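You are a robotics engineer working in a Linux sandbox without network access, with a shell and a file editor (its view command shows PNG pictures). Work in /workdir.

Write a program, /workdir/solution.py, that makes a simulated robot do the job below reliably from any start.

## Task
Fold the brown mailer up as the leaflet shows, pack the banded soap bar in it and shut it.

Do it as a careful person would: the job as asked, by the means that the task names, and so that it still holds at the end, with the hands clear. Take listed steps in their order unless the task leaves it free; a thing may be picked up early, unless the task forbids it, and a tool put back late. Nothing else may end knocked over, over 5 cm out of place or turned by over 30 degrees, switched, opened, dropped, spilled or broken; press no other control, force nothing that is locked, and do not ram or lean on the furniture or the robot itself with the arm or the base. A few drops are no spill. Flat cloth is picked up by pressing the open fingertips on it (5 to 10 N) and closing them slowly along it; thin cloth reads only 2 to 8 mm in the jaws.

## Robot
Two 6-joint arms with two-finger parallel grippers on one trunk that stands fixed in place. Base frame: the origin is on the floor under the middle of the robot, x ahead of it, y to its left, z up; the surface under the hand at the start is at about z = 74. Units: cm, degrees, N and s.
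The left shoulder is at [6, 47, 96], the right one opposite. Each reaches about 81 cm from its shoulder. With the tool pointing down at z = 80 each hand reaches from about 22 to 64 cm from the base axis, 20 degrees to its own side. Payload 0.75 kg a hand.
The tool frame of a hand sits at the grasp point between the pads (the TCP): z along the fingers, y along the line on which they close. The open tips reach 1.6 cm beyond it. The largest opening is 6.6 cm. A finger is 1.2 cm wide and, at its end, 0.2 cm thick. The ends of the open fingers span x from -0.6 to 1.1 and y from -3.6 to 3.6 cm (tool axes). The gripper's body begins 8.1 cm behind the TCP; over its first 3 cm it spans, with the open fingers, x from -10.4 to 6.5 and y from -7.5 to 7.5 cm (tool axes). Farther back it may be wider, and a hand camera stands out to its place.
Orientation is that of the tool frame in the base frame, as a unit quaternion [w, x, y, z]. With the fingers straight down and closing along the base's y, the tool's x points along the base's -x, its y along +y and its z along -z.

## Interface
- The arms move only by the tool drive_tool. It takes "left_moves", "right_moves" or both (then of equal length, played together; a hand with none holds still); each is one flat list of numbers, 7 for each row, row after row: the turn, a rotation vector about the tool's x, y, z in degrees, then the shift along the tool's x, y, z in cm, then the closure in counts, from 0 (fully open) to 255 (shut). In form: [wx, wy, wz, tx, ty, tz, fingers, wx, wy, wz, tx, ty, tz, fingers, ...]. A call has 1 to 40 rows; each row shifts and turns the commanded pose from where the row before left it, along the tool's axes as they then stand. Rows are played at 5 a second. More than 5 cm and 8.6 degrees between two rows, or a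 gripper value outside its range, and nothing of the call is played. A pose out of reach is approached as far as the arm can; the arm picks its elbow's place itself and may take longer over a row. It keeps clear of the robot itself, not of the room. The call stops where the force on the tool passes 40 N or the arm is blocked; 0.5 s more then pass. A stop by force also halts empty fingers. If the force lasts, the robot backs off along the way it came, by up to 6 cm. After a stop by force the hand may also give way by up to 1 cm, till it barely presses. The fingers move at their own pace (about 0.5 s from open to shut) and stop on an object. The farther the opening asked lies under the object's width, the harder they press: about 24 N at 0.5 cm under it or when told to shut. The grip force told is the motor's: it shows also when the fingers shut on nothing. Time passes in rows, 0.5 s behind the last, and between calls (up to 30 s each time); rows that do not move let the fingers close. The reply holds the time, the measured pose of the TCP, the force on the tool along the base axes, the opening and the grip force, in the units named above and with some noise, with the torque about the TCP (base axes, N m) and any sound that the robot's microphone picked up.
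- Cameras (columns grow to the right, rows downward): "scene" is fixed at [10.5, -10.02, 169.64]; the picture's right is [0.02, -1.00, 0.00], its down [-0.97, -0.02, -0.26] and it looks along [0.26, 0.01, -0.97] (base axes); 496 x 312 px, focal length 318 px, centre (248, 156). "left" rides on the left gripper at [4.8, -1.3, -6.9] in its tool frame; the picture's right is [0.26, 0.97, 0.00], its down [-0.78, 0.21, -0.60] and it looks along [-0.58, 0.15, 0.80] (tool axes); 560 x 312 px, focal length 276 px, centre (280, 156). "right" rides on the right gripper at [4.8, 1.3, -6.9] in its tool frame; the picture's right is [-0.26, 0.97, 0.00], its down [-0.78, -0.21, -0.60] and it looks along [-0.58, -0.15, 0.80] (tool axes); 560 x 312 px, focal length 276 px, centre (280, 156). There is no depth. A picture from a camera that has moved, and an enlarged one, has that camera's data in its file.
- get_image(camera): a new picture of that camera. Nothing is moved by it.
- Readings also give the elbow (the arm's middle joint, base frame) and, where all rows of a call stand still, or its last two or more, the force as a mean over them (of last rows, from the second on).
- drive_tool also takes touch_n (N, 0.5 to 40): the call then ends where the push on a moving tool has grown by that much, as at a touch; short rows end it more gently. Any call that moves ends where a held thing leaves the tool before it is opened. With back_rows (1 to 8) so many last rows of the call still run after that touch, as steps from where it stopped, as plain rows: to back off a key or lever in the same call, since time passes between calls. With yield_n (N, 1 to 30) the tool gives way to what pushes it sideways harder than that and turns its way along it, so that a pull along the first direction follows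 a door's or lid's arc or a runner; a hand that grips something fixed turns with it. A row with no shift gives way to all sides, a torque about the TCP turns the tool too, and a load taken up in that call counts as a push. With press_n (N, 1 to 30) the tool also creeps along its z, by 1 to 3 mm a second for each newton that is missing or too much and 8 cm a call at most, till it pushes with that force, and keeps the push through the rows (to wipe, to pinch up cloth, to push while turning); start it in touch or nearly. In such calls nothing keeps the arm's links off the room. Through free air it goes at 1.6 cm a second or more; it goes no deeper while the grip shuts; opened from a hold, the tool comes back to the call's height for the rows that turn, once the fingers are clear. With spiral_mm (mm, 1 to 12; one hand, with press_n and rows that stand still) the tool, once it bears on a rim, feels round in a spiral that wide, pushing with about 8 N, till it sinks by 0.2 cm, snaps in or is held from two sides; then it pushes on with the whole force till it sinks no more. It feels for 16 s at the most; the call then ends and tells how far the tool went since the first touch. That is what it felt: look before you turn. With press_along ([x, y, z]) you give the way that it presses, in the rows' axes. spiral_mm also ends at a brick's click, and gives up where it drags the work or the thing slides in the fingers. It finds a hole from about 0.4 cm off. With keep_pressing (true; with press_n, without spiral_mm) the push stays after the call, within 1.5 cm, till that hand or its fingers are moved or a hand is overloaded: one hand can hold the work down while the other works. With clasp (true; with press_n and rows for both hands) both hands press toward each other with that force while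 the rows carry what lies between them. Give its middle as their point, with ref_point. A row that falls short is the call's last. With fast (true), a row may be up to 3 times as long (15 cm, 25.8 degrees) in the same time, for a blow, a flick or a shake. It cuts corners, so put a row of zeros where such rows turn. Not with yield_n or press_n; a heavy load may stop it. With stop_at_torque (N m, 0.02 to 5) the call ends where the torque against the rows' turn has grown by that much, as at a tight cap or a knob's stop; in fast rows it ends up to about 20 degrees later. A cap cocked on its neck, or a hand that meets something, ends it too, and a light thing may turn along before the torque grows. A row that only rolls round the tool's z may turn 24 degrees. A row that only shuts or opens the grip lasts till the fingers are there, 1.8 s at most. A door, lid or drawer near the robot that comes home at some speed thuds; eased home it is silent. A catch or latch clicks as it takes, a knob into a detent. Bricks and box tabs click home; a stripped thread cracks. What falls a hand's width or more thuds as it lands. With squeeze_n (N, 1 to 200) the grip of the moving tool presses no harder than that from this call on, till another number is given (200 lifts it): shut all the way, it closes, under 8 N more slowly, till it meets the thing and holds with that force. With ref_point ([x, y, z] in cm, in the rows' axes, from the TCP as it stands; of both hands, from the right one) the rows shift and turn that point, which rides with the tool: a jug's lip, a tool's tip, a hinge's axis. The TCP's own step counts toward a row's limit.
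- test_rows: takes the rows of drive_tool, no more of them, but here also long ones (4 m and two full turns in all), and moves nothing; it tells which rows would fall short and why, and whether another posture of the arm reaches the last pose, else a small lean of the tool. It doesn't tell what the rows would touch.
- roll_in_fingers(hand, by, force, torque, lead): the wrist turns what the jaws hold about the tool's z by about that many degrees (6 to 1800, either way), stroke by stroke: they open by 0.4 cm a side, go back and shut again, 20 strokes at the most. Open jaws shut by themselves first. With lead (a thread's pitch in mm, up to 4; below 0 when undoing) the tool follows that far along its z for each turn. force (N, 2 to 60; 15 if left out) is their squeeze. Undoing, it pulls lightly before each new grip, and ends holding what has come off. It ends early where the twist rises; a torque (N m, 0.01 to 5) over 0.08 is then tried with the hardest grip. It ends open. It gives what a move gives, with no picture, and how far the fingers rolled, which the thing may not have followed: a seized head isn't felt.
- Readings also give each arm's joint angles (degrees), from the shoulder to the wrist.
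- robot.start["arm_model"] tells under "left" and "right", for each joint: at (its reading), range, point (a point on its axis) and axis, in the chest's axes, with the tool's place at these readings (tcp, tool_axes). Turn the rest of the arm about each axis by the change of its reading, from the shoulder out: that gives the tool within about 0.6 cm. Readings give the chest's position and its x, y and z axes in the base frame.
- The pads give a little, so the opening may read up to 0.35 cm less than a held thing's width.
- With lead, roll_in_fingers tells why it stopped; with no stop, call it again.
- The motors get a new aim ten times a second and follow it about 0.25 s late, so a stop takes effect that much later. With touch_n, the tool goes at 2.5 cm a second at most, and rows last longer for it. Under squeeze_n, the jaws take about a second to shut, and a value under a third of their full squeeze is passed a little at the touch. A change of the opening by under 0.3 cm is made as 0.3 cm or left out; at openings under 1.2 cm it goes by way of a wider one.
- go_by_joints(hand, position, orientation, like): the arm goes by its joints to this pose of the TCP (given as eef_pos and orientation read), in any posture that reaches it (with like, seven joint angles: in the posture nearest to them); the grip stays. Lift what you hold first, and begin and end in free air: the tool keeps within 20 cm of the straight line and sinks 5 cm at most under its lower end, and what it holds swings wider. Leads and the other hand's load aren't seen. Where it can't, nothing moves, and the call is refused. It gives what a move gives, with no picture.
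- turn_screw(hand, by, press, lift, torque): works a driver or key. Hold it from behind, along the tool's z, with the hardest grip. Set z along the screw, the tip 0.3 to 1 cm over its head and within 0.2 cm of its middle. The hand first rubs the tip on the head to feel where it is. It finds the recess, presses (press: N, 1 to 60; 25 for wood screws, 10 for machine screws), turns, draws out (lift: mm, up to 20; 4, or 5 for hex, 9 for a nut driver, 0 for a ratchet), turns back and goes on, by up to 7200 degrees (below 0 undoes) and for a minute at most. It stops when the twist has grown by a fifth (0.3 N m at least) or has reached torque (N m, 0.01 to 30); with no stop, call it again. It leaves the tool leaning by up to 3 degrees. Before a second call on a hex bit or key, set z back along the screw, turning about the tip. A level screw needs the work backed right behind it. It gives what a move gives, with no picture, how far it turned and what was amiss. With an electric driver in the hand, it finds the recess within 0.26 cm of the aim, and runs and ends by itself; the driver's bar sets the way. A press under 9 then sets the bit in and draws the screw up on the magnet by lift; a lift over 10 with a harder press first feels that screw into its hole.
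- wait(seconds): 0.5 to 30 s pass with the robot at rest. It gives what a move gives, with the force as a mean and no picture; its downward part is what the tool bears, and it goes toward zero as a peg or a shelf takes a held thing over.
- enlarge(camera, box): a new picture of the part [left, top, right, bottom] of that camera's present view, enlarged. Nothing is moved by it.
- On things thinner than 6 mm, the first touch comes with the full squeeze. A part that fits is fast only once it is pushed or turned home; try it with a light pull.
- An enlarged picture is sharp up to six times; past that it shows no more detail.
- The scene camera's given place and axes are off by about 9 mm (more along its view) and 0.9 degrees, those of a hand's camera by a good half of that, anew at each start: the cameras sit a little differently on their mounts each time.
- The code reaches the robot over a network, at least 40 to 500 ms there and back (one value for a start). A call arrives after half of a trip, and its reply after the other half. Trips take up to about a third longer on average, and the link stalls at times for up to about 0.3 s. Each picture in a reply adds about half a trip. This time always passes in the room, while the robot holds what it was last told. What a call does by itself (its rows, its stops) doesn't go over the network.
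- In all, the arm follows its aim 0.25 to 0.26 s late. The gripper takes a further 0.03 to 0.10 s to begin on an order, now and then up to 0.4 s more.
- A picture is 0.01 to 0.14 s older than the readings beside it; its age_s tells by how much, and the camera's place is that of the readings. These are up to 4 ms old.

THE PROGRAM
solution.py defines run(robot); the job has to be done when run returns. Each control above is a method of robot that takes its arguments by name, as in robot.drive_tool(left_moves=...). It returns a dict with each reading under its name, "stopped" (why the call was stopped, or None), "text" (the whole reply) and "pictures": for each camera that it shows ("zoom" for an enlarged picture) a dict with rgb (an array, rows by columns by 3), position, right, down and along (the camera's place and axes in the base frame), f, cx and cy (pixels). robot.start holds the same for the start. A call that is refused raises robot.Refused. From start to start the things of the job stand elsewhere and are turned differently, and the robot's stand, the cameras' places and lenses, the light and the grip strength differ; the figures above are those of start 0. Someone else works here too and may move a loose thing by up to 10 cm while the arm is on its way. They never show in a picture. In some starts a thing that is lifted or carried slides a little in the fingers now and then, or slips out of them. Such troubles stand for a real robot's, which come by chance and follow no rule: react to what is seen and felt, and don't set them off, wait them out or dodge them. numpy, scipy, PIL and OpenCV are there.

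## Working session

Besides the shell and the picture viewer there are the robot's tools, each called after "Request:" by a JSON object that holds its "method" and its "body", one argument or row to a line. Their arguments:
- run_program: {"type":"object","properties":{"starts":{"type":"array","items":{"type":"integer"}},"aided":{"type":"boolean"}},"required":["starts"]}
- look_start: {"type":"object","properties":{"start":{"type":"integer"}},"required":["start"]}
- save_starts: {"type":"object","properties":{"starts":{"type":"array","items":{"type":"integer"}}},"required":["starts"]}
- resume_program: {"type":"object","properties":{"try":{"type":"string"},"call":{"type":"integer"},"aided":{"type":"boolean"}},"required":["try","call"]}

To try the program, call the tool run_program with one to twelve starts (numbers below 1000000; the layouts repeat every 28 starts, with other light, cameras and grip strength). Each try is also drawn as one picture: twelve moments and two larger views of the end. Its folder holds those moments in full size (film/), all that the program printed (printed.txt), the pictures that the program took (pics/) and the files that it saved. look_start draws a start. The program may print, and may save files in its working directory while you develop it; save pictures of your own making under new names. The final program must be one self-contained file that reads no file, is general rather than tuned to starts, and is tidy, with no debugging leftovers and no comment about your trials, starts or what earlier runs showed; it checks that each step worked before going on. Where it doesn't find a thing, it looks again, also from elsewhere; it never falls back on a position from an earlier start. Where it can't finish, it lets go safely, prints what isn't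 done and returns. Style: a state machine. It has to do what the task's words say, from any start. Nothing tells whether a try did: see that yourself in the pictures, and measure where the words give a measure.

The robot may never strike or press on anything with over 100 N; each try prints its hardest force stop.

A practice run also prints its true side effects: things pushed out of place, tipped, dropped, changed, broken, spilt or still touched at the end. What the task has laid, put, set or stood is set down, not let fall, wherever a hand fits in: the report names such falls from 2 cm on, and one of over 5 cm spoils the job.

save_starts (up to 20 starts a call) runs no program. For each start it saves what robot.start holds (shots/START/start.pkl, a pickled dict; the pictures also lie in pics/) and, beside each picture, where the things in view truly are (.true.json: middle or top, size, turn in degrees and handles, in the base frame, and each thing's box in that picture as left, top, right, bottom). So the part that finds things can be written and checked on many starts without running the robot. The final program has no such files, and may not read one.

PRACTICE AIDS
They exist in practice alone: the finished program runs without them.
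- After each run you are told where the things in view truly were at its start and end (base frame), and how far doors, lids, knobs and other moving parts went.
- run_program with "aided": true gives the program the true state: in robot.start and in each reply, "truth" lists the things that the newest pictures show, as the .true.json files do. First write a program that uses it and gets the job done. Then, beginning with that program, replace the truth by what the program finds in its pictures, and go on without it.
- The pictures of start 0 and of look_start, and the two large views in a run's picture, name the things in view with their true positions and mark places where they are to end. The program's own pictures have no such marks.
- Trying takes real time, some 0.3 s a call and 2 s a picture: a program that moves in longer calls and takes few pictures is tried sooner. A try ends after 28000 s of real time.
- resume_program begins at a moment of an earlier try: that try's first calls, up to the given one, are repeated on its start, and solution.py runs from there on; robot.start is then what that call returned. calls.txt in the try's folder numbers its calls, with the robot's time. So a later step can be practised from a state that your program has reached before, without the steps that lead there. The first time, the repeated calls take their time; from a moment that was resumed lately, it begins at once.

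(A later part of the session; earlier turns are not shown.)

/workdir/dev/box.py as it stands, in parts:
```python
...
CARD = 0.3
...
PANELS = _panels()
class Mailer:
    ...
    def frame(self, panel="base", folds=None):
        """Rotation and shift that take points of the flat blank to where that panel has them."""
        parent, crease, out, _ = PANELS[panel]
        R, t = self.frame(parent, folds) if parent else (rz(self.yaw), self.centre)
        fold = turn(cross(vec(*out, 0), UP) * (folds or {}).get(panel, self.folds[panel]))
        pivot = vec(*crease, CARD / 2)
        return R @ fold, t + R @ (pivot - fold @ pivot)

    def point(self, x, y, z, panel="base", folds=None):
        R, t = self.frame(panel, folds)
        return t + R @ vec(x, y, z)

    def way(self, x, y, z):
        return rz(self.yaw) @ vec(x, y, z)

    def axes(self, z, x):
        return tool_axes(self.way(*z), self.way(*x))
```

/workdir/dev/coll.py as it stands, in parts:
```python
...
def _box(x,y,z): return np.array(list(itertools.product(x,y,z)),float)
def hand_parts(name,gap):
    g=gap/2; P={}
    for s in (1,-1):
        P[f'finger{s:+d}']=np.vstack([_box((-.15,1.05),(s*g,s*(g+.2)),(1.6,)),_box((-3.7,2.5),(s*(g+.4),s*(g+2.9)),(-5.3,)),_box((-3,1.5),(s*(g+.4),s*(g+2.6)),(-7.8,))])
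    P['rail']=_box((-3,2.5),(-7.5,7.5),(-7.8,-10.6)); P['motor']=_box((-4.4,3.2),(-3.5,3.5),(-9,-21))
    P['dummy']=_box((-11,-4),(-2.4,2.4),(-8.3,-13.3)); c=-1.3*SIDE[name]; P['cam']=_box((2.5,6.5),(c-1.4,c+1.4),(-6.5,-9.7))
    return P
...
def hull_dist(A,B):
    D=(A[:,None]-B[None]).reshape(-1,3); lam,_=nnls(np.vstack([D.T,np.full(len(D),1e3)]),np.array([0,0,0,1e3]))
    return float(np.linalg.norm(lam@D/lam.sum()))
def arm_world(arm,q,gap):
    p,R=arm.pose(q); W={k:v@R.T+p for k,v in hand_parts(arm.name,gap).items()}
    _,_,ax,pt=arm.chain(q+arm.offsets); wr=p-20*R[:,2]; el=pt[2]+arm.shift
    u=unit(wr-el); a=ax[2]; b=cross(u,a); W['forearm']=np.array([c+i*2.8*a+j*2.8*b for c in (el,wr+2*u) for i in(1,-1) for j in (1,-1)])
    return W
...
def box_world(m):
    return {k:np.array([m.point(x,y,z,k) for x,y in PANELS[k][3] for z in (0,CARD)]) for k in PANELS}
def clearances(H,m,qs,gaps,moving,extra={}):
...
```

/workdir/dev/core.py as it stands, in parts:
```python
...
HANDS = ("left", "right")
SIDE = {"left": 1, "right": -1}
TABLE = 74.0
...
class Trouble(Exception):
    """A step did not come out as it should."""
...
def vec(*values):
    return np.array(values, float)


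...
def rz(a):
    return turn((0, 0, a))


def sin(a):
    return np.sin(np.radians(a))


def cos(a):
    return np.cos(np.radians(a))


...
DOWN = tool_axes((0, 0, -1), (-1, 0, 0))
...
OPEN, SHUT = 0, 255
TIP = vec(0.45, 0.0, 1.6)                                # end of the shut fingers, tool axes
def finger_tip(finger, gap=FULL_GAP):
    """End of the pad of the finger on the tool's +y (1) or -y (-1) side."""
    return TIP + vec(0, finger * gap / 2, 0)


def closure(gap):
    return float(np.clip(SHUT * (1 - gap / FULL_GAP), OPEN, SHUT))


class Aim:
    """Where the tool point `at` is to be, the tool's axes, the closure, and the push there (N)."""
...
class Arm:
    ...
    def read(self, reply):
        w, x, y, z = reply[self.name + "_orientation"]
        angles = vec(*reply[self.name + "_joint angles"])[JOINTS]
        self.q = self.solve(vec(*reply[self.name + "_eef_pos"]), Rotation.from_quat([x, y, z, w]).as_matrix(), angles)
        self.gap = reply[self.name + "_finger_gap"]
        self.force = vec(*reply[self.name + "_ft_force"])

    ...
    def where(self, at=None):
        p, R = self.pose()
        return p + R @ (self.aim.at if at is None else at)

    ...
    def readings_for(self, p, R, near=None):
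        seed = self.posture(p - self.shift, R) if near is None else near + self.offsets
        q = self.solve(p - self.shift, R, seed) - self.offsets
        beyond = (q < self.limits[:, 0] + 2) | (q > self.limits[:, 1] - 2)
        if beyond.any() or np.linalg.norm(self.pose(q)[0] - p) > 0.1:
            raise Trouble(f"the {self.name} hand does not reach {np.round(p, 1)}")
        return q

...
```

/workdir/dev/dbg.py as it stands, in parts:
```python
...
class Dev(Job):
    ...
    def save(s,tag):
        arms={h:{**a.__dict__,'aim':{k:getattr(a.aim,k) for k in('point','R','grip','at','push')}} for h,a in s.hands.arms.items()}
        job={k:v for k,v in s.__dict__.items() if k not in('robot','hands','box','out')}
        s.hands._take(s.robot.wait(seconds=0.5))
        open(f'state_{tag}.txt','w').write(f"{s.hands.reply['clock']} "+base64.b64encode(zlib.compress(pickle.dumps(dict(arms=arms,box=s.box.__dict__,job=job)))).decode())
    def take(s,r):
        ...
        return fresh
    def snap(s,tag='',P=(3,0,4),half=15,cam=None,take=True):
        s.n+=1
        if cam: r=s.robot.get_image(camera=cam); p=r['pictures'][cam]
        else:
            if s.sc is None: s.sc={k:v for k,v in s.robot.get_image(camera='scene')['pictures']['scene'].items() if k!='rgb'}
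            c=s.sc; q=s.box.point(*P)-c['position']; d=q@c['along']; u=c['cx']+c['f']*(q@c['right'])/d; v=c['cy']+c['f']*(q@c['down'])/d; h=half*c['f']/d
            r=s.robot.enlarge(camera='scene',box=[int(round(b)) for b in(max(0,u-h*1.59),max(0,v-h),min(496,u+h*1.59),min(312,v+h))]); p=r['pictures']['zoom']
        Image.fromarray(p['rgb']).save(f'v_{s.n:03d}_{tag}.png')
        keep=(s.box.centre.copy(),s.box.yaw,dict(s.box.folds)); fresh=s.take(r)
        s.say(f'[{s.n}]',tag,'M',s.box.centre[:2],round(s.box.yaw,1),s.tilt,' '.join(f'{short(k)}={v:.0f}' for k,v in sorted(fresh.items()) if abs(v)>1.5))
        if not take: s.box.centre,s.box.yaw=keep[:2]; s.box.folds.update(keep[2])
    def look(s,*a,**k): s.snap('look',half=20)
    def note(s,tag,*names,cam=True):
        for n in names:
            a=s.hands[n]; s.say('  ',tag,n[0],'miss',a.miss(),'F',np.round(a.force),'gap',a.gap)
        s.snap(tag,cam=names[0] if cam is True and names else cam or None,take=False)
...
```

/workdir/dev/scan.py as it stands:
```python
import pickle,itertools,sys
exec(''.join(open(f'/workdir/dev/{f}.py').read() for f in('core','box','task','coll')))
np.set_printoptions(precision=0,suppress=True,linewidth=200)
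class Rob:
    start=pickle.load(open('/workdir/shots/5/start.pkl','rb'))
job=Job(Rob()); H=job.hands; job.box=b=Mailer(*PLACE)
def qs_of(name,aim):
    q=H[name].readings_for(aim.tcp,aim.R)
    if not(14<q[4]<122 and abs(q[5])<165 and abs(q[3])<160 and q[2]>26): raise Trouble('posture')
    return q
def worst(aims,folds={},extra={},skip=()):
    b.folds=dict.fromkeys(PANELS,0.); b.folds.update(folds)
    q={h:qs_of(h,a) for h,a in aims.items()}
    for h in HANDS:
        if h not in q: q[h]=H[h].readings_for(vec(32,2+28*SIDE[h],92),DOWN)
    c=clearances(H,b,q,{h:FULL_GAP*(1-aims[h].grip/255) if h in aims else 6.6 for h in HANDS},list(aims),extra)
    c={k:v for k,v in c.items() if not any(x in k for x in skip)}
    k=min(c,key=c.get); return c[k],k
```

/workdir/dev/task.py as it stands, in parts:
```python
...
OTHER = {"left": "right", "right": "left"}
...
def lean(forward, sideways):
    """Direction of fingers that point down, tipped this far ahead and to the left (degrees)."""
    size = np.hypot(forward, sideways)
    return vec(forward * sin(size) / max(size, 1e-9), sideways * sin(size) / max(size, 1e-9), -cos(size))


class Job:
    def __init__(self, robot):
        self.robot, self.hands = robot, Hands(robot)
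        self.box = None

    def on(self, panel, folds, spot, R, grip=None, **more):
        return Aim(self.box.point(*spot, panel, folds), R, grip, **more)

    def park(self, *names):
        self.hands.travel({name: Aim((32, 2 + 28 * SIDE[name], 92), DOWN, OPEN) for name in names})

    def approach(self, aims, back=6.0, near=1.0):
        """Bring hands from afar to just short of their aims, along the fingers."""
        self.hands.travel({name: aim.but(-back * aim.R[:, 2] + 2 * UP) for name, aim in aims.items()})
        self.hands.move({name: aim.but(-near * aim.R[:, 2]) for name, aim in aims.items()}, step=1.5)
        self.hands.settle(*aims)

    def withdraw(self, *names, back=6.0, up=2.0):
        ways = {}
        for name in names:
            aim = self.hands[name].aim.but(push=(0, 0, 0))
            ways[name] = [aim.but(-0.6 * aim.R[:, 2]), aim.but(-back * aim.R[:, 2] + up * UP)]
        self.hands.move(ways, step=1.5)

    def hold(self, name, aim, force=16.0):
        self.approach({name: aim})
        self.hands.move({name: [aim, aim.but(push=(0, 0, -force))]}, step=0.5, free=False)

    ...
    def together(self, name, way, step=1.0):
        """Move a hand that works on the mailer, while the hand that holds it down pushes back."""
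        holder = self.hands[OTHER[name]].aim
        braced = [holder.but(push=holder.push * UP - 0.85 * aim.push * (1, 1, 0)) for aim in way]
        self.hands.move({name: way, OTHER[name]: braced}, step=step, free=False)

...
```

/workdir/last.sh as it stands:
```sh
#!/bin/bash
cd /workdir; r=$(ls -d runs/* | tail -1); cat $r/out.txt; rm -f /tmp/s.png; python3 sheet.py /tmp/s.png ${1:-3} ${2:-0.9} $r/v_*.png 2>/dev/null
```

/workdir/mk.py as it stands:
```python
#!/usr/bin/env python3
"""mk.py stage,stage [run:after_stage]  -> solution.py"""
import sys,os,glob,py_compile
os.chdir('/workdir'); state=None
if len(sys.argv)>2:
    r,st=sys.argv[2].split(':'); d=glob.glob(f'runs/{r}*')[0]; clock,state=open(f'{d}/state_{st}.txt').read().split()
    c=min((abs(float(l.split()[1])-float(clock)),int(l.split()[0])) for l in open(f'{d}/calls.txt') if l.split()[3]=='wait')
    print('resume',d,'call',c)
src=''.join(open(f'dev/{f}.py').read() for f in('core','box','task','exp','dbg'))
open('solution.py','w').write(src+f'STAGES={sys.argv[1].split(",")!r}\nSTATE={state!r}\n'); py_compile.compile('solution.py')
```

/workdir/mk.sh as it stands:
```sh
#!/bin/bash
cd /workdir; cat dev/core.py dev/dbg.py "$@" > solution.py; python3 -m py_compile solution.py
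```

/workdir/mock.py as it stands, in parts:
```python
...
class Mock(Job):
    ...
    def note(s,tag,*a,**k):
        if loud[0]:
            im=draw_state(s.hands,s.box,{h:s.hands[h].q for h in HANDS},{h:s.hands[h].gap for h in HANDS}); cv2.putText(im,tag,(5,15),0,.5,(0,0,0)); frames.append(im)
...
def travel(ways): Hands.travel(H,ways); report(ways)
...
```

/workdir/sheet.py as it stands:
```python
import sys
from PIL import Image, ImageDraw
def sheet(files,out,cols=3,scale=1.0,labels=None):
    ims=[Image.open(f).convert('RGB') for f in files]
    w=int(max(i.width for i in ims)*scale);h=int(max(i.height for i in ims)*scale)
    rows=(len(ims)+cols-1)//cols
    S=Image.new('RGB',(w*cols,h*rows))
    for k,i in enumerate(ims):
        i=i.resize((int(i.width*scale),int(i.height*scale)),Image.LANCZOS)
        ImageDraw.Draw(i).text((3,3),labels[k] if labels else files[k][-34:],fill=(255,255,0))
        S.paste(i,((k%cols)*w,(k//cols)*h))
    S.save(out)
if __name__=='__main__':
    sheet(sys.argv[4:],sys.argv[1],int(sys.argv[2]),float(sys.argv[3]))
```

View /tmp/s.png

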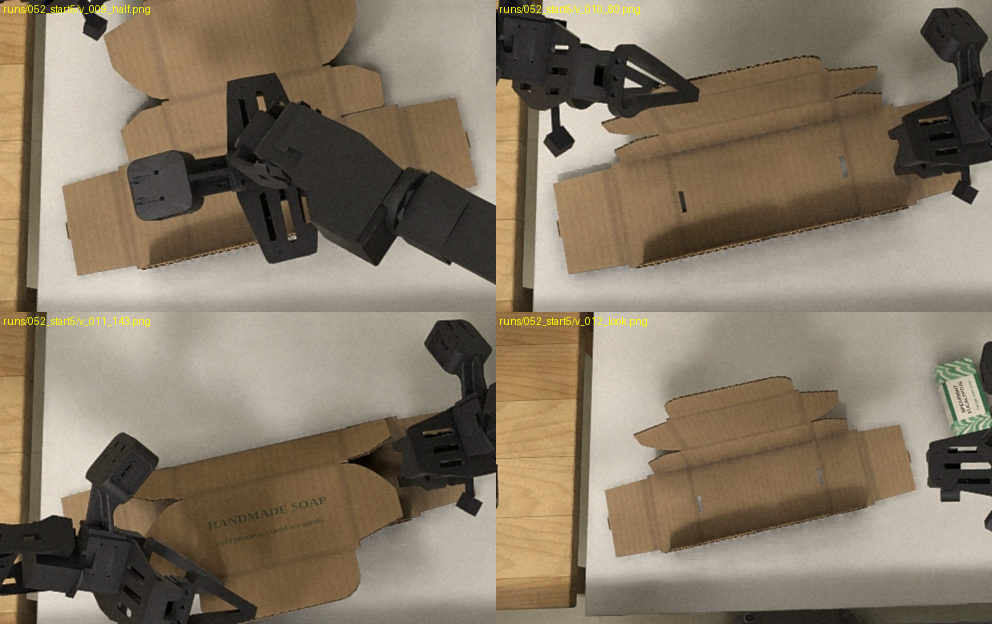

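```bash
cd /workdir; python3 - <<'E'
s=open('dev/dbg.py').read()
s=s.replace("    def look(s,*a,**k): s.snap('look',half=20)\n","""    def look(s,*a,**k):
        for P in ((0,13,3),(0,-13,3)): s.snap('',P=P,half=9,quiet=True)
        s.snap('look',half=15,full=True)
""").replace("cam=None,take=True):","cam=None,take=True,quiet=False,full=False):").replace("        Image.fromarray(p['rgb']).save(f'v_{s.n:03d}_{tag}.png')\n","        if quiet: s.take(r); return\n        Image.fromarray(p['rgb']).save(f'v_{s.n:03d}_{tag}.png')\n")
s=s.replace("sorted(fresh.items())","sorted((s.box.folds if full else fresh).items())")
open('dev/dbg.py','w').write(s)
E
cat >> dev/scan.py <<'E'
def hand(name,ln,az,roll):
    """fingers lean `ln` from straight down toward azimuth `az` (0 = at the lid, 90 = at the box's middle from the hand's own side); roll 0 = camera toward the robot"""
    s=SIDE[name]; z=lean(ln*cos(az),-s*ln*sin(az))
    return b.axes(z,(-1,0,0))@rz(s*roll)
def tipface(R,n,gap=0):
    m=R.T@n; return TIP+vec(0.6*np.sign(m[0])*min(1,abs(m[0])*4),(gap/2+0.2)*np.sign(m[1])*min(1,abs(m[1])*4),0)
E
cat > /tmp/q.py <<'E'
exec(open('/workdir/dev/scan.py').read())
import time
name=sys.argv[1]; s=SIDE[name]
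for end,sx in (('back',1),('front',-1)):
    ear=f'{name} {end} ear'
    for e in (-12,0,45,90,115,138):
        folds={'front':80,'back':78,ear:max(e,0)}
        if end=='front': folds[f'{name} back ear']=80
        b.folds=dict.fromkeys(PANELS,0.); b.folds.update(folds); f2={**folds,ear:e}
        n=b.frame(ear,f2)[0][:,2]; res=[]
        for ln,az,roll in itertools.product((22,32,42),range(15,170,25),range(-180,180,30)):
            R=hand(name,ln,az,roll); a=Aim(b.point(sx*7.2,s*12.1,-0.3,ear,f2),R,SHUT,at=tipface(R,n))
            try: q=qs_of(name,a)
            except Trouble: continue
            if q[4]<20 or abs(q[5])>150: continue
            b.folds.update(folds); qq={name:q,OTHER[name]:H[OTHER[name]].readings_for(vec(32,2-28*s,92),DOWN)}
            c=clearances(H,b,qq,{h:0 for h in HANDS},[name])
            own=min(v for k,v in c.items() if 'finger' in k and k.endswith(ear))
            c={k:v+(0.6 if 'finger' in k else 0) for k,v in c.items() if not('finger' in k and k.endswith(ear))}
            k=min(c,key=c.get); res.append((min(c[k],2.2)+3*min(own-0.28,0),c[k],own,k,ln,az,roll))
        res.sort(reverse=True); print(ear,e,len(res),'good',sum(r[0]>1.5 for r in res),' '.join(f'{r[4]},{r[5]},{r[6]}:{r[0]:.1f}' for r in res[:14]),res[0][3],flush=True)
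E
(python3 /tmp/q.py left > /tmp/l.txt & python3 /tmp/q.py right > /tmp/r.txt; wait); cat /tmp/l.txt /tmp/r.txt
```

```text
left back ear -12 163 good 2 42,115,-120:1.8 42,140,0:1.6 42,140,-90:1.4 42,115,60:1.1 42,115,-30:1.1 42,90,-150:1.1 42,140,90:1.1 42,90,-30:1.0 32,165,-60:1.0 42,115,90:1.0 42,165,30:1.0 42,165,-60:0.9 32,140,-90:0.8 42,140,150:0.8 l.finger+1/left wing
left back ear 0 160 good 0 42,140,0:1.4 42,90,-150:1.4 42,115,-120:1.1 42,165,-60:1.0 42,140,-90:1.0 42,15,-60:0.9 42,15,30:0.8 42,15,0:0.7 42,90,90:0.7 42,40,-90:0.7 42,90,30:0.6 32,140,-90:0.5 42,15,-150:0.4 42,115,-30:0.4 l.rail/left wing
left back ear 45 171 good 2 42,90,-150:1.8 42,115,-150:1.6 42,40,-150:1.4 42,40,90:1.4 42,40,120:1.4 32,15,120:1.4 32,15,150:1.4 32,15,90:1.4 42,40,-60:1.4 42,40,60:1.4 42,40,150:1.4 32,15,60:1.4 32,15,-120:1.4 22,15,150:1.4 l.cam/left wing
left back ear 90 172 good 8 42,40,-60:2.2 42,40,-30:2.2 42,40,-90:2.2 42,90,-180:2.2 32,15,-90:1.9 42,40,90:1.8 42,15,-90:1.8 42,40,120:1.7 22,15,-180:1.4 22,15,-150:1.4 22,15,150:1.4 22,15,-120:1.4 32,15,60:1.4 22,15,90:1.4 l.finger+1/left front ear
left back ear 115 179 good 15 22,15,-120:2.2 22,40,-180:2.2 32,15,-30:2.1 42,40,-30:2.1 22,40,150:2.1 42,40,-90:2.0 42,40,-60:2.0 42,40,120:2.0 42,40,90:2.0 22,15,-150:1.9 22,40,-150:1.7 22,15,150:1.7 22,15,-180:1.7 42,15,-90:1.7 l.rail/left wing
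left back ear 138 181 good 10 22,15,-180:2.2 22,15,150:2.2 22,40,150:2.1 32,15,90:2.1 32,15,120:2.0 22,15,-150:1.9 32,15,-180:1.8 22,15,-120:1.7 32,15,-120:1.7 32,15,-30:1.6 22,40,-180:1.5 42,40,-180:1.4 22,15,120:1.4 32,15,150:1.3 l.cam/left wing
left front ear -12 159 good 0 22,115,-90:1.4 22,115,90:1.4 22,115,120:1.4 32,115,-90:1.4 32,140,150:1.4 32,115,90:1.4 32,140,-30:1.4 22,165,-30:1.4 42,140,-120:1.4 22,115,60:1.4 32,115,60:1.4 32,115,-30:1.4 32,115,-60:1.4 32,140,120:1.4 l.finger-1/front
left front ear 0 149 good 0 22,140,-60:1.4 22,115,150:1.4 22,115,-90:1.4 22,140,-180:1.4 42,140,-150:1.4 32,165,150:1.4 32,115,-90:1.4 32,165,-180:1.4 22,140,90:1.4 22,115,60:1.4 22,165,-180:1.4 22,165,-30:1.4 32,115,-120:1.4 22,140,150:1.4 l.rail/left wing
left front ear 45 150 good 4 42,90,150:2.1 42,90,-30:1.8 42,115,-120:1.5 42,115,-150:1.5 42,90,60:1.5 42,90,30:1.4 42,90,0:1.4 22,40,-30:1.4 32,115,-150:1.4 22,140,-180:1.4 22,140,150:1.4 22,115,-30:1.4 22,15,0:1.4 32,115,-120:1.4 l.finger+1/front
left front ear 90 160 good 12 42,40,-30:2.2 22,90,-180:2.2 42,90,60:2.2 42,90,-180:2.1 42,90,90:2.0 32,115,-120:1.9 42,90,-30:1.9 22,90,-90:1.8 22,115,-120:1.8 42,40,-60:1.7 42,90,-150:1.7 42,90,0:1.6 42,40,-90:1.5 22,90,-30:1.5 l.finger-1/left back ear
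left front ear 115 161 good 6 42,90,-180:2.1 42,90,-150:2.0 42,90,-120:2.0 42,90,60:2.0 22,90,-90:1.6 42,90,90:1.6 22,90,120:1.4 32,115,-120:1.4 22,90,-180:1.4 22,15,0:1.4 22,90,150:1.3 32,115,150:1.3 22,90,-30:1.2 42,90,-60:1.2 l.finger-1/left back ear
left front ear 138 170 good 8 42,90,90:2.1 32,115,150:2.1 22,90,-90:2.0 42,90,-90:1.8 22,115,150:1.8 42,90,60:1.8 42,90,-180:1.7 42,90,-120:1.5 22,90,-60:1.5 42,90,-30:1.4 22,90,90:1.4 22,90,60:1.3 42,115,-120:1.3 42,90,-150:1.2 l.rail/left wing
right back ear -12 135 good 1 42,115,-120:1.8 42,65,-150:1.4 42,65,-60:1.4 42,115,-30:1.3 42,115,-90:1.3 42,90,-120:1.3 42,115,60:1.1 42,90,-150:1.1 42,90,-30:1.0 42,115,90:1.0 32,140,-90:0.8 32,90,-120:0.7 42,65,90:0.6 42,65,-180:0.5 r.finger-1/right wing
right back ear 0 141 good 1 42,140,-90:1.9 42,90,-150:1.4 42,65,-150:1.4 42,65,-60:1.4 42,65,-180:1.3 42,65,90:1.2 42,115,-120:1.1 42,65,60:1.0 32,65,-150:1.0 42,90,-120:1.0 42,115,-30:0.9 42,90,-60:0.8 42,65,-30:0.7 42,65,0:0.7 r.dummy/table
right back ear 45 164 good 3 42,90,-60:1.9 42,90,-150:1.8 42,115,-150:1.6 42,65,-60:1.5 42,65,-30:1.4 42,65,30:1.4 42,65,0:1.4 42,65,-150:1.4 42,65,90:1.4 32,65,-90:1.4 42,65,60:1.4 22,15,150:1.4 42,65,-180:1.4 42,90,30:1.3 r.rail/right wing
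right back ear 90 177 good 14 42,65,60:2.2 42,65,-150:2.2 42,65,-60:2.2 32,65,-120:2.2 42,65,-180:2.2 42,65,0:2.2 42,65,-90:2.2 42,65,-120:2.0 42,65,30:1.9 42,65,-30:1.9 42,15,-90:1.8 42,90,-90:1.8 42,65,90:1.8 22,65,-120:1.5 r.dummy/right wing
right back ear 115 171 good 13 22,40,-180:2.2 32,15,-30:2.1 42,65,-180:2.1 22,40,150:2.1 42,65,-120:2.0 22,15,-150:1.9 42,65,60:1.8 22,15,-180:1.7 42,65,-30:1.7 22,15,150:1.7 42,15,-90:1.7 42,65,-150:1.6 32,15,90:1.6 42,15,90:1.5 r.cam/right wing
right back ear 138 171 good 13 22,15,-180:2.2 22,15,150:2.2 22,40,150:2.1 32,15,90:2.1 32,15,-60:2.0 32,15,120:2.0 42,65,-120:1.9 22,15,-150:1.9 32,15,-180:1.8 42,65,-30:1.8 32,65,150:1.7 32,15,-120:1.7 32,15,-30:1.6 22,40,-180:1.5 r.cam/right wing
right front ear -12 158 good 17 42,65,-60:2.2 22,15,-60:2.2 32,15,0:2.2 42,65,0:2.1 32,15,30:2.1 42,90,-150:2.1 42,90,-180:2.0 22,15,0:1.9 42,65,30:1.9 22,15,30:1.8 42,65,60:1.8 22,15,90:1.7 22,15,60:1.7 22,15,-30:1.7 r.dummy/table
right front ear 0 152 good 1 42,15,30:1.5 42,15,-60:1.4 22,140,90:1.4 22,90,-90:1.4 22,140,-30:1.4 22,90,0:1.4 42,65,60:1.4 32,90,-60:1.4 22,115,60:1.4 22,15,-60:1.4 42,90,90:1.4 42,65,-30:1.4 32,115,-60:1.4 22,140,-90:1.4 r.rail/beam
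right front ear 45 160 good 25 42,65,30:2.2 42,65,60:2.2 42,90,-150:2.2 42,90,-180:2.2 42,65,-180:2.2 42,65,0:2.2 42,65,-60:2.2 42,15,-90:2.2 42,15,-60:2.2 42,65,-150:2.2 42,15,-120:2.2 42,90,-120:2.2 42,65,150:2.2 42,65,-30:2.2 r.finger+1/front
right front ear 90 178 good 35 42,65,60:2.2 42,90,-150:2.2 32,90,-150:2.2 22,65,-60:2.2 42,65,-60:2.2 22,65,-90:2.2 42,90,-180:2.2 32,90,-120:2.2 42,65,30:2.2 22,90,-120:2.2 42,65,150:2.2 42,65,-30:2.2 42,65,-150:2.2 42,90,-120:2.2 r.finger-1/right back ear
right front ear 115 178 good 23 32,90,-120:2.2 42,90,-120:2.2 42,65,-30:2.2 42,65,0:2.1 22,90,-120:2.1 42,90,-180:2.1 42,90,-150:2.0 22,65,-60:2.0 42,90,60:2.0 42,65,-60:1.9 42,65,60:1.9 32,90,-150:1.9 42,65,-120:1.9 42,65,-90:1.9 r.finger+1/right back ear
right front ear 138 168 good 12 32,90,-90:2.1 42,90,90:2.1 32,115,150:2.1 22,90,-90:2.0 42,90,-90:1.9 22,115,150:1.8 42,90,60:1.8 42,90,-180:1.7 32,90,90:1.7 42,90,120:1.6 42,90,-120:1.5 32,90,60:1.5 22,90,-60:1.5 32,90,-30:1.4 r.rail/right wing
```

```bash
cd /workdir; cat > /tmp/q.py <<'E'
exec(open('/workdir/dev/scan.py').read())
name=sys.argv[1]; s=SIDE[name]; o=OTHER[name]
SOAP={'soap':_box((25,52),(-38,-20.5),(74,77))}
def ev(end,ln,az0,az1,roll,hold=None):
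    sx=1 if end=='back' else -1; ear=f'{name} {end} ear'; out=[]
    for e in (-20,0,45,90,115,138):
        folds={'front':80,'back':78,ear:max(e,0)}
        if end=='front': folds[f'{name} back ear']=80
        b.folds=dict.fromkeys(PANELS,0.); b.folds.update(folds); f2={**folds,ear:e}
        n=b.frame(ear,f2)[0][:,2]
        R=hand(name,ln,np.interp(e,(0,138),(az0,az1)),roll); a=Aim(b.point(sx*7.4,s*12.1,0,ear,f2),R,SHUT,at=tipface(R,n))
        q=qs_of(name,a)
        if q[4]<18 or abs(q[5])>155: raise Trouble()
        qq={name:q,o:qs_of(o,hold) if hold else H[o].readings_for(vec(32,2-28*s,92),DOWN)}
        c=clearances(H,b,qq,{h:0 for h in HANDS},[name],SOAP)
        own=min(v for k,v in c.items() if 'finger' in k and k.endswith(ear))
        c={k:v+(0.6 if 'finger' in k else 0) for k,v in c.items() if not('finger' in k and k.endswith(ear))}
        k=min(c,key=c.get); out.append((c[k],k,e))
    return min(out)
if __name__=='__main__':
  for end,azs in (('back',[(90,90),(100,80),(90,70),(105,90),(80,80)]),('front',[(90,90),(70,100),(80,110),(100,100),(30,30),(15,100)])):
    res=[]
    for ln,(a0,a1),roll in itertools.product((40,46,52) if end=='back' else (15,22,30,38,46),azs,range(-150,100,15) if end=='back' else range(-180,180,30)):
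        try: r=ev(end,ln,a0,a1,roll)
        except Trouble: continue
        res.append((r[0],ln,a0,a1,roll,r[1],r[2]))
    res.sort(reverse=True); print(name,end); [print('  ',*[f'{v:.1f}' if isinstance(v,float) else v for v in r]) for r in res[:12]]
E
(python3 /tmp/q.py left > /tmp/l.txt & python3 /tmp/q.py right > /tmp/r.txt; wait); paste /tmp/l.txt /tmp/r.txt
```

```text
left back	right back
   1.0 46 90 70 -15 l.dummy/left wing 138	   0.9 46 90 70 60 r.dummy/tuck 138
   0.9 46 90 70 60 l.dummy/tuck 138	   0.8 52 90 70 60 r.cam/soap 45
   0.9 52 90 70 60 l.cam/left front ear 138	   0.4 40 90 70 -30 r.rail/right wing 90
   0.9 52 90 70 0 l.rail/wood -20	   0.4 52 100 80 60 r.dummy/right wing 138
   0.8 46 90 70 -30 l.rail/left wing 90	   0.4 52 80 80 60 r.dummy/right wing 138
   0.6 46 90 70 -135 l.cam/left wing 138	   0.3 40 90 70 60 r.rail/right wing 138
   0.6 52 80 80 -15 l.rail/wood -20	   0.3 40 90 70 -135 r.dummy/soap 115
   0.5 52 100 80 0 l.dummy/left wing 138	   0.3 46 90 70 45 r.dummy/right wing 138
   0.5 52 80 80 0 l.dummy/left wing 138	   0.2 46 90 70 75 r.rail/right wing 138
   0.5 52 100 80 75 l.rail/left wing 138	   0.2 52 100 80 75 r.cam/soap 45
   0.5 52 80 80 75 l.rail/left wing 138	   0.1 46 100 80 60 r.dummy/tuck 138
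   0.4 46 100 80 -15 l.dummy/left wing 138	   0.1 46 80 80 60 r.dummy/tuck 138
left front	right front
   1.9 15 90 90 90 l.rail/left wing 115	   2.1 15 15 100 -90 r.rail/right wing 115
   1.8 15 100 100 -180 l.finger-1/front 138	   1.9 15 90 90 90 r.rail/right wing 115
   1.8 22 100 100 -180 l.dummy/beam -20	   1.9 15 90 90 -90 r.rail/right wing 115
   1.7 15 90 90 120 l.finger-1/front 138	   1.8 22 90 90 90 r.rail/right wing 115
   1.7 15 90 90 -90 l.rail/beam -20	   1.8 22 90 90 -90 r.rail/right wing 115
   1.6 15 90 90 -180 l.finger-1/front 138	   1.8 15 70 100 120 r.rail/right wing 115
   1.5 15 100 100 150 l.finger-1/front 138	   1.8 30 90 90 -90 r.rail/right wing 115
   1.4 22 100 100 150 l.finger-1/front 138	   1.8 30 90 90 90 r.rail/right wing 115
   1.4 15 100 100 120 l.rail/left wing 90	   1.7 38 90 90 90 r.rail/right wing 115
   1.4 38 90 90 60 l.finger-1/front 138	   1.7 30 100 100 -150 r.finger-1/front 138
   1.4 15 100 100 90 l.rail/left wing 115	   1.7 15 90 90 120 r.finger+1/front 138
   1.4 15 100 100 -90 l.rail/left wing 115	   1.7 22 80 110 150 r.finger+1/front 138
```

```bash
cd /workdir; cat > /tmp/q.py <<'E'
exec(open('/workdir/dev/scan.py').read())
name=sys.argv[1]; s=SIDE[name]; o=OTHER[name]; end=sys.argv[2]
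SOAP={'soap':_box((25,52),(-38,-20.5),(74,77))}
sx=1 if end=='back' else -1; ear=f'{name} {end} ear'
ES=(-20,0,22,45,68,90,114,138)
G=[(ln,az,r) for ln in (8,16,24,32,40,46,52) for az in range(0,135,15) for r in range(-180,180,15)]
Rs=np.array([hand(name,*g) for g in G]); C=np.full((len(ES),len(G)),-9.); K={}
for i,e in enumerate(ES):
    folds={'front':80,'back':78,ear:max(e,0)}
    if end=='front': folds[f'{name} back ear']=80
    b.folds=dict.fromkeys(PANELS,0.); b.folds.update(folds); f2={**folds,ear:e}; n=b.frame(ear,f2)[0][:,2]
    B={k:v for k,v in box_world(b).items() if v[:,2].max()>TABLE+.5}; B.update({k:ROOM[k] for k in('beam','wood')}); B.update(SOAP)
    lo={k:v.min(0) for k,v in B.items()}; hi={k:v.max(0) for k,v in B.items()}; parts=hand_parts(name,0)
    for j,R in enumerate(Rs):
        a=Aim(b.point(sx*7.4,s*12.1,0,ear,f2),R,SHUT,at=tipface(R,n)); p=a.tcp
        W={k:v@R.T+p for k,v in parts.items()}
        # push the finger back till it only touches the ear
        back=0
        if e>=0:
            while back<2.5 and min(hull_dist(W[f]-back*n,B[ear]) for f in('finger+1','finger-1'))<1e-3: back+=0.25
        if back>(2.0 if e<50 else 1.0 if e<100 else 0.5): continue
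        W={k:v-back*n for k,v in W.items()}
        c=min(v[:,2].min()-TABLE for k,v in W.items() if k[0]!='f'); key='table'
        for k,A in W.items():
            if c<0.3: break
            l,h=A.min(0),A.max(0); bonus=0.6*(k[0]=='f')
            for m,V in B.items():
                if (k[0]=='f' and m==ear and e>=0) or max((l-hi[m]).max(),(lo[m]-h).max())>min(c,2.5): continue
                d=hull_dist(A,V)+bonus+(0.8 if k[0]=='f' and m==ear else 0)
                if d<c: c,key=d,k+'/'+m
        if c<0.3: continue
        try: q=qs_of(name,a)
        except Trouble: continue
        if q[4]<18 or abs(q[5])>155 or abs(q[3])>130: continue
        C[i,j]=min(c,2.5); K[i,j]=(key,back,q)
ang=np.degrees(np.arccos(np.clip((np.einsum('aij,bij->ab',Rs,Rs)-1)/2,-1,1)))
for lim in (1,17,25,35):
    V=np.exp(-3*C[0]); P=[]
    for i in range(1,len(ES)):
        T=V[:,None]+np.where(ang<=lim,ang*2e-5,1e9); P.append(T.argmin(0)); V=T.min(0)+np.exp(-3*C[i])
    j=int(V.argmin()); path=[j]
    for p in P[::-1]: path.append(int(p[path[-1]]))
    print(name,end,'lim',lim,' '.join(f'{G[j]}:{C[i,j]:.1f}'.replace(' ','') for i,j in enumerate(path[::-1])))
    print('     ',' '.join(f'{K[i,j][0]}({K[i,j][1]},{K[i,j][2][3]:.0f},{K[i,j][2][4]:.0f})' for i,j in enumerate(path[::-1]) if (i,j) in K))
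E
cp /tmp/q.py dev/earscan.py; time (python3 /tmp/q.py left back > /tmp/l.txt & python3 /tmp/q.py right back > /tmp/r.txt; wait); cat /tmp/l.txt /tmp/r.txt
```

```text
left back lim 1 (46,90,165):1.3 (46,90,165):1.5 (46,90,165):1.9 (46,90,165):1.6 (46,90,165):1.3 (46,90,165):1.6 (46,90,165):2.4 (46,90,165):1.4
      rail/left wing(0,96,34) rail/left wing(1.5,99,34) rail/left wing(0.75,102,33) rail/left wing(0.5,105,32) rail/left wing(0.25,107,31) rail/left wing(0.25,108,30) rail/left wing(0.25,108,28) cam/left wing(0.25,105,28)
left back lim 17 (40,105,-120):1.6 (46,105,-135):1.8 (40,90,-135):2.5 (46,90,-150):2.4 (46,90,-165):2.5 (46,90,-180):2.5 (52,90,165):2.4 (52,90,165):1.5
      finger+1/left back ear(0,67,40) rail/wood(1.0,78,43) cam/left wing(0.75,89,28) rail/wood(0.25,105,32) finger+1/back(0.25,107,31) cam/left wing(0.25,109,30) rail/left wing(0.25,119,36) motor/left wing(0.25,117,35)
left back lim 25 (40,105,-120):1.6 (40,90,-135):1.9 (40,75,-150):2.5 (40,90,-165):2.5 (24,75,-180):1.6 (24,15,-180):2.5 (24,15,-180):2.5 (24,15,-180):2.5
      finger+1/left back ear(0,67,40) finger+1/left wing(1.5,86,29) finger+1/left wing(1.25,118,19) finger+1/left wing(0.5,91,27) cam/left wing(0.5,25,18) cam/left wing(0.75,-36,35) finger-1/front(0.25,-35,37) cam/left wing(0.25,-33,38)
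left back lim 35 (52,105,60):1.9 (52,90,60):2.1 (46,75,45):2.4 (40,30,45):2.5 (32,30,45):2.5 (32,15,60):2.5 (32,0,75):2.5 (32,0,75):2.3
      finger-1/left back ear(0,81,49) finger-1/left wing(1.0,105,40) finger-1/left wing(0.75,129,26) rail/left front ear(1.5,-96,24) dummy/tuck(1.0,-64,22) finger-1/left front ear(1.0,-53,34) cam/left front ear(0.5,-45,47) rail/front(0.25,-44,48)
right back lim 1 (46,75,60):1.4 (46,75,60):1.4 (46,75,60):1.3 (46,75,60):1.4 (46,75,60):2.0 (46,75,60):2.1 (46,75,60):1.9 (46,75,60):0.8
      finger+1/right back ear(0,77,37) finger+1/right wing(1.75,79,36) cam/soap(1.0,82,35) cam/soap(0.5,86,34) cam/soap(0.25,89,33) dummy/right wing(0.25,89,32) dummy/right wing(0.25,89,31) dummy/tuck(0.25,87,30)
right back lim 17 (52,120,75):1.8 (46,105,75):1.5 (40,90,75):1.6 (40,75,75):1.7 (32,60,75):2.5 (24,30,75):1.8 (32,0,75):2.5 (32,0,75):2.3
      finger+1/right wing(0,51,82) cam/soap(0.75,54,62) dummy/right wing(0.75,59,45) cam/soap(0.75,73,31) rail/right wing(0.75,51,18) rail/right wing(0.75,-13,23) cam/right front ear(0.5,-47,34) rail/front(0.25,-45,36)
right back lim 25 (52,120,60):2.1 (52,120,60):1.9 (46,105,60):1.6 (40,75,60):2.2 (32,60,75):2.5 (32,15,75):2.5 (32,0,75):2.5 (32,0,75):2.3
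      cam/soap(0,51,82) cam/soap(0.5,51,80) finger+1/right wing(0.25,55,61) dummy/right wing(0.5,73,31) rail/right wing(0.75,51,18) rail/right front ear(0.75,-50,21) cam/right front ear(0.5,-47,34) rail/front(0.25,-45,36)
right back lim 35 (52,120,60):2.1 (52,120,60):1.9 (40,75,60):2.0 (40,60,45):2.5 (40,60,60):2.5 (32,15,60):2.5 (32,0,75):2.5 (32,0,75):2.3
      cam/soap(0,51,82) cam/soap(0.5,51,80) dummy/right wing(1.0,69,32) dummy/right wing(0.75,88,19) cam/soap(0.5,93,18) finger+1/right front ear(1.0,-50,21) cam/right front ear(0.5,-47,34) rail/front(0.25,-45,36)
real	0m17.000s
user	0m32.438s
sys	0m1.026s
```

```bash
cd /workdir; sed -i 's/for lim in (1,17,25,35)/for lim in (1,17)/' dev/earscan.py; (python3 dev/earscan.py left front > /tmp/l.txt & python3 dev/earscan.py right front > /tmp/r.txt; wait); cat /tmp/l.txt /tmp/r.txt
```

```text
left front lim 1 (16,105,-180):1.4 (16,105,-180):2.3 (16,105,-180):2.5 (16,105,-180):2.5 (16,105,-180):2.5 (16,105,-180):2.5 (16,105,-180):1.8 (16,105,-180):2.3
      finger+1/left front ear(0,23,27) dummy/beam(1.25,23,27) dummy/beam(1.0,23,29) finger+1/front(1.0,22,31) finger+1/front(0.5,21,33) cam/left wing(0.25,20,35) cam/left wing(0.5,19,36) finger-1/front(0.5,18,36)
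left front lim 17 (8,90,-165):1.7 (8,120,-165):2.5 (8,120,-165):2.5 (8,120,-165):2.5 (16,105,-180):2.5 (16,90,-180):2.5 (16,90,-180):2.2 (16,105,-180):2.3
      finger-1/left front ear(0,5,33) finger+1/front(1.25,11,38) finger+1/front(1.25,11,39) finger+1/front(1.0,10,41) finger+1/front(0.5,21,33) finger+1/front(0.25,15,30) finger-1/left back ear(0.5,14,32) finger-1/front(0.5,18,36)
right front lim 1 (32,75,90):1.6 (32,75,90):2.5 (32,75,90):2.5 (32,75,90):2.5 (32,75,90):2.5 (32,75,90):2.5 (32,75,90):2.5 (32,75,90):1.7
      finger-1/right front ear(0,75,20) cam/soap(1.0,73,21) finger+1/soap(0.75,69,22) finger+1/front(0.5,64,23) finger+1/front(0.25,61,24) finger+1/front(0.25,58,24) finger+1/front(0.25,56,24) finger+1/front(0.5,56,22)
right front lim 17 (32,0,-30):2.1 (24,15,-30):2.5 (24,15,-30):2.5 (16,15,-45):2.5 (8,15,-60):2.5 (8,15,-60):2.5 (8,30,-75):2.5 (8,75,-90):2.4
      finger+1/right front ear(0,-64,30) finger+1/front(0.75,-42,21) finger+1/front(0.75,-38,21) finger+1/front(0.75,-16,31) rail/right wing(1.0,-5,43) finger-1/front(0.75,-5,45) rail/right wing(0.5,-3,44) finger-1/front(0.5,6,46)
```

```bash
cd /workdir; python3 - <<'E'
s=open('dev/task.py').read()
s=s.replace('''class Job:
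''','''# How the hand is held while it turns an ear: (ear's angle, lean, bearing, roll)
EAR_HANDS = {
    "left back ear": ((-20, 42, 105, -120), (20, 42, 92, -135), (90, 46, 90, -180), (138, 50, 88, -192)),
    "right back ear": ((-20, 50, 115, 60), (0, 50, 115, 60), (45, 40, 75, 60), (90, 32, 15, 75), (138, 32, 5, 75)),
    "left front ear": ((-20, 14, 100, -180), (138, 18, 100, -180)),
    "right front ear": ((-20, 15, 70, -90), (138, 18, 95, -90)),
}


class Job:
''')
s=s.replace('''    def park(self, *names):''','''    def held(self, name, tilt, bearing, roll):
        """Axes of a hand whose fingers lean by `tilt` toward the lid (bearing 0) or the far side of the box (90)."""
        s = SIDE[name]
        return self.box.axes(lean(tilt * cos(bearing), -s * tilt * sin(bearing)), (-1, 0, 0)) @ rz(s * roll)

    def poke(self, panel, folds, spot, R, force=0.0, gap=0.0, finger=0):
        """Aim that puts a fingertip on the outside of a panel."""
        inward = self.box.frame(panel, folds)[0][:, 2]
        corner = np.clip(4 * R.T @ inward, -1, 1) * (0.6, 0.2, 0)
        return self.on(panel, folds, (*spot, 0), R, closure(gap), at=finger_tip(finger, gap) + corner, push=force * inward)

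    def park(self, *names):''',1)
s+='''
    def ear(self, name, end):
        panel = f"{name} {end} ear"
        table = np.array(EAR_HANDS[panel], float)
        spot = (7.4 if end == "back" else -7.4, 12.1 * SIDE[name])

        def aim(angle, force=0.0):
            R = self.held(name, *(np.interp(angle, table[:, 0], table[:, i]) for i in (1, 2, 3)))
            return self.poke(panel, {panel: angle}, spot, R, force)
        behind = aim(-25)
        self.approach({name: behind}, near=0.0)
        self.together(name, [aim(a, 1.8) for a in np.linspace(0, 142, 11)], step=0.8)
        self.robot.wait(seconds=self.dwell)
        self.note(panel, name, cam=False)
        self.together(name, [aim(a) for a in np.linspace(128, 60, 5)], step=1.5)
        self.box.folds[panel] = 80
        self.withdraw(name)

    def ears(self, name):
        other = OTHER[name]
        self.hold(other, Aim(self.box.point(HOLD[0], HOLD[1] * SIDE[other], CARD), self.held(other, *HOLD[2:]), SHUT), 20)
        self.dwell = 3
        self.ear(name, "back")
        self.hands.travel({name: Aim(self.box.point(-3, 20 * SIDE[name], 14), self.held(name, *EAR_HANDS[f"{name} front ear"][0][1:]))})
        self.dwell = 20
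        self.ear(name, "front")
        self.withdraw(other)
        self.park(*HANDS)
        self.look()

    def s_earsl(self):
        self.box.folds.update(front=80, back=78, lid=2)
        self.ears("left")

    def s_earsr(self):
        self.ears("right")


HOLD = (-1.5, 3.0, 25, 90, -90)
'''
open('dev/task.py','w').write(s)
E
./mock.py drag,front,back,earsl,earsr earsl
```

```text
earsl
  approach:50<hold:61 r  r.rail/right wing=0.6 r.rail/lid=0.8
  hold:62<ears:234 r  r.rail/right wing=0.4 r.rail/lid=0.6
  together:97<ear:225 lr  r.rail/right wing=0.4 r.rail/lid=0.6
  together:97<ear:228 lr  r.rail/right wing=0.4 r.rail/lid=0.6
  together:97<ear:225 lr  r.rail/right wing=0.4 r.rail/lid=0.6
  together:97<ear:228 lr  r.rail/right wing=0.4 r.rail/lid=0.6
  withdraw:58<ears:240 r  r.rail/right wing=0.5 r.rail/lid=0.7
earsr
  approach:50<hold:61 l  l.rail/left wing=0.6 l.rail/lid=0.8
  hold:62<ears:234 l  l.finger-1/left back ear=0.0 l.rail/left wing=0.4 l.rail/lid=0.6
  together:97<ear:225 rl q5=2..75 l.cam/r.dummy=0.0 l.finger-1/left front ear=0.0 l.finger+1/left front ear=0.0 l.finger-1/left back ear=0.0 l.rail/left wing=0.4 l.motor/r.dummy=0.5 l.rail/lid=0.6
  together:97<ear:228 rl q5=3..30 l.finger-1/left front ear=0.0 l.finger+1/left front ear=0.0 l.cam/r.dummy=0.0 l.finger-1/left back ear=0.0 l.rail/left wing=0.4 l.rail/lid=0.6
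  withdraw:58<ear:230 r q5=14..17 
  together:97<ear:225 rl  l.finger-1/left front ear=0.0 l.finger+1/left front ear=0.0 l.finger-1/left back ear=0.0 l.rail/left wing=0.4 l.rail/lid=0.6
  together:97<ear:228 rl  l.finger-1/left front ear=0.0 l.finger+1/left front ear=0.0 l.finger-1/left back ear=0.0 l.rail/left wing=0.4 l.rail/lid=0.6
  withdraw:58<ears:240 l  l.finger+1/left front ear=0.0 l.finger-1/left front ear=0.0 l.finger-1/left back ear=0.0 l.rail/left wing=0.5 l.rail/lid=0.7
rows 824
```

```bash
cd /workdir; cat > /tmp/q.py <<'E'
exec(open('/workdir/dev/scan.py').read())
# holder candidates: clear of the box, and as little as possible toward the working side
for name in HANDS:
    s=SIDE[name]; res=[]
    folds={'front':80,'back':78,**({f'{name} back ear':80,f'{name} front ear':80} if name=='left' else {})}
    for X,Y,ln,az,r in itertools.product((-2,-0.5,1),(0,1.5,3),(15,25,35,42),range(0,125,15),range(-180,180,30)):
        a=Aim(b.point(X,Y*s,CARD),job.held(name,ln,az,r),SHUT)
        try: q=qs_of(name,a)
        except Trouble: continue
        if q[4]<20: continue
        W=arm_world(H[name],q,0); reach=max((-s*(v-b.centre)@b.way(0,1,0)).max() for v in W.values())
        if reach>4.5-Y*0.5: continue
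        c,k=worst({name:a},folds,skip=('finger',)); c2,k2=worst({name:a},folds)
        c=min(c,c2+0.6); res.append((min(c,1.8)*3-reach*0.5-Y*0.4,c,reach,X,Y,ln,az,r,k))
    res.sort(reverse=True); print(name); [print('  ',*[f'{v:.1f}' if isinstance(v,float) else v for v in r]) for r in res[:12]]
E
python3 /tmp/q.py
```

```text
left
   2.5 1.5 2.0 -0.5 3 15 75 -180 l.cam/lid
   2.3 1.5 3.5 -0.5 1.5 15 75 -180 l.cam/lid
   2.3 1.2 1.6 -2 1.5 25 105 -180 l.cam/lid
   2.0 1.2 2.2 -2 1.5 15 90 -90 l.rail/lid
   2.0 1.0 2.1 -2 0 25 90 -90 l.rail/lid
   1.9 0.6 -2.6 -2 3 42 90 -150 l.cam/left back ear
   1.9 0.6 -2.6 -2 3 42 90 -30 l.dummy/left wing
   1.9 1.2 2.3 -2 1.5 15 75 -90 l.rail/lid
   1.9 1.4 2.0 1 3 15 15 -120 l.rail/lid
   1.8 1.4 3.5 -0.5 1.5 15 45 -60 l.rail/lid
   1.8 1.1 3.1 -2 0 25 105 -180 l.rail/left front ear
   1.8 1.2 3.7 -2 0 15 90 -90 l.rail/lid
right
   3.5 1.9 1.5 -0.5 3 15 45 -90 r.rail/right wing
   3.3 1.5 -0.3 -0.5 3 25 60 -90 r.rail/front
   3.3 1.9 3.0 -0.5 1.5 15 45 -90 r.rail/lid
   3.2 1.9 4.5 -0.5 0 15 45 -90 r.rail/lid
   2.9 1.7 1.9 -0.5 3 15 30 -90 r.rail/right wing
   2.8 1.4 0.5 -0.5 3 25 90 150 r.cam/right wing
   2.8 0.9 -2.5 -2 3 35 90 -90 r.rail/right wing
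   2.8 1.7 3.5 -0.5 1.5 15 30 -90 r.rail/lid
   2.6 1.3 1.2 -0.5 1.5 25 60 -90 r.rail/front
   2.6 1.4 0.8 1 3 25 60 -180 r.cam/right wing
   2.6 1.7 2.5 -0.5 3 15 90 150 r.cam/right wing
   2.5 1.5 2.0 -0.5 3 15 75 -180 r.cam/right wing
```

```bash
cd /workdir; sed -i 's/^HOLD = .*/HOLD = (-0.7, 2.5, 20, 52, -90)/' dev/task.py; ./mock.py drag,front,back,earsl earsl; ./mk.py earsl 052:back
```

```text
earsl
rows 638
resume runs/052_start5 call (0.0, 101)
```

Request:
{"method": "resume_program", "body": {
  "try": "runs/052_start5",
  "call": 101,
  "aided": true
}}

```text
start 5: the program ran to its end; ended at 314 s after 37 calls; force stops 0; side effects: none; picture: runs/053_start5/film.png
truly, at the start (base frame, cm): brown mailer middle [32.4, -4.2, 74.1], turned -85.0 degrees; banded soap bar middle [46.8, -27.5, 75.5], turned 14.0 degrees; brown mailer inside top [32.8, -4.1, 74.3], turned -85.0 degrees; brown mailer left outer wall middle [31.4, 7.4, 74.1], turned to -0.0 degrees (shut 90.0, open 0.0); brown mailer left wall top middle [31.1, 10.5, 74.1], turned to -0.0 degrees (shut 90.0, open 0.0); brown mailer left back ear middle [39.2, 7.2, 74.1], turned to 0.0 degrees (shut 90.0, open 0.0); brown mailer left inner wall middle [30.8, 13.5, 74.1], turned to -0.0 degrees (shut 90.0, open 0.0); brown mailer left front ear middle [23.7, 5.9, 74.1], turned to -0.0 degrees (shut 90.0, open 0.0); guest soap middle [44.8, -37.0, 76.7], turned -93.0 degrees; brown mailer back wall middle [40.3, -3.5, 74.1], turned to -0.0 degrees (shut 90.0, open 0.0); guest soap middle [38.8, -37.0, 76.7], turned -88.0 degrees; brown mailer left lid wing middle [47.2, 6.8, 74.1], turned to 0.0 degrees (shut 90.0, open 0.0); brown mailer front wall middle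 [24.5, -4.8, 74.1], turned to 0.0 degrees (shut 90.0, open 0.0); guest soap middle [32.8, -37.0, 76.7], turned -92.0 degrees; brown mailer lid middle [48.0, -2.8, 74.1], turned to -0.0 degrees (shut 90.0, open 0.0); brown mailer right inner wall middle [33.9, -21.8, 74.1], turned to -0.0 degrees (shut 90.0, open 0.0)
truly, at the end (base frame, cm): brown mailer middle [35.6, 0.1, 74.1], turned -79.0 degrees; banded soap bar middle [46.8, -27.5, 75.5], turned 14.0 degrees; brown mailer inside top [36.0, 0.2, 74.3], turned -79.0 degrees; guest soap middle [32.8, -37.0, 76.7], turned -92.0 degrees; guest soap middle [26.8, -37.0, 76.7], turned -87.0 degrees; guest soap middle [38.8, -37.0, 76.7], turned -88.0 degrees; brown mailer right front ear middle [31.9, -11.5, 76.7], turned to -0.7 degrees (shut 90.0, open 0.0); brown mailer right inner wall middle [38.9, -17.3, 74.2], turned to -0.0 degrees (shut 90.0, open 0.0); brown mailer left inner wall middle [32.4, 17.5, 74.2], turned to -0.0 degrees (shut 90.0, open 0.0); brown mailer left lid wing middle [42.2, 11.2, 84.2], turned to 0.0 degrees (shut 90.0, open 0.0); brown mailer right wall top middle [38.3, -14.4, 74.2], turned to 0.5 degrees (shut 90.0, open 0.0); guest soap middle [44.8, -37.0, 76.7], turned -93.0 degrees; brown mailer right lid wing middle [45.7, -7.9, 84.2], turned to 1.3 degrees (shut 90.0, open 0.0); brown mailer left wall top middle [32.9, 14.5, 74.2], turned to -0.0 degrees (shut 90.0, open 0.0); brown mailer right outer wall middle [37.8, -11.3, 74.2], turned to 0.0 degrees (shut 90.0, open 0.0); brown mailer right back ear middle [43.6, -9.3, 76.6], turned to -1.0 degrees (shut 90.0, open 0.0)
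truly, parts that move: brown mailer left outer wall turns from 90 (shut) to 0 (open) degrees: -0 at the start, -0 to -0 on the way, 0 at the end; brown mailer left wall top turns from 90 (shut) to 0 (open) degrees: -0 at the start, -0 to -0 on the way, -0 at the end; brown mailer left back ear turns from 90 (shut) to 0 (open) degrees: 0 at the start, -4.4 to 141.4 on the way, 81.5 at the end; brown mailer left inner wall turns from 90 (shut) to 0 (open) degrees: -0 at the start, -0 to -0 on the way, -0 at the end; brown mailer left front ear turns from 90 (shut) to 0 (open) degrees: -0 at the start, -0.7 to 146.9 on the way, 87.5 at the end; brown mailer back wall turns from 90 (shut) to 0 (open) degrees: -0 at the start, -0 to 137.6 on the way, 69.4 at the end; brown mailer left lid wing turns from 90 (shut) to 0 (open) degrees: 0 at the start, 0 to 0 on the way, 0 at the end; brown mailer front wall turns from 90 (shut) to 0 (open) degrees: 0 at the start, 0 to 86.6 on the way, 75.1 at the end
```

```bash
/workdir/last.sh 3 1
```

```text
   left back ear l miss [ 0.43 -0.14  0.16] F [-4.  3. -2.] gap 0.0
[13] left back ear M [35.7  0.3] 11.0 (0, 74.1) back=69 front=80 Lbe=141 lid=5
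   left front ear l miss [-0.22 -0.35  0.18] F [-4.  4.  0.] gap 0.0
[14] left front ear M [35.7  0.1] 11.0 (0, 74.1) back=69 front=77 Lbe=82 Lfe=147 lid=5
[17] look M [35.6  0.1] 11.0 (0, 74.1) back=78 front=80 Lbe=82 Lfe=80 lid=2
```

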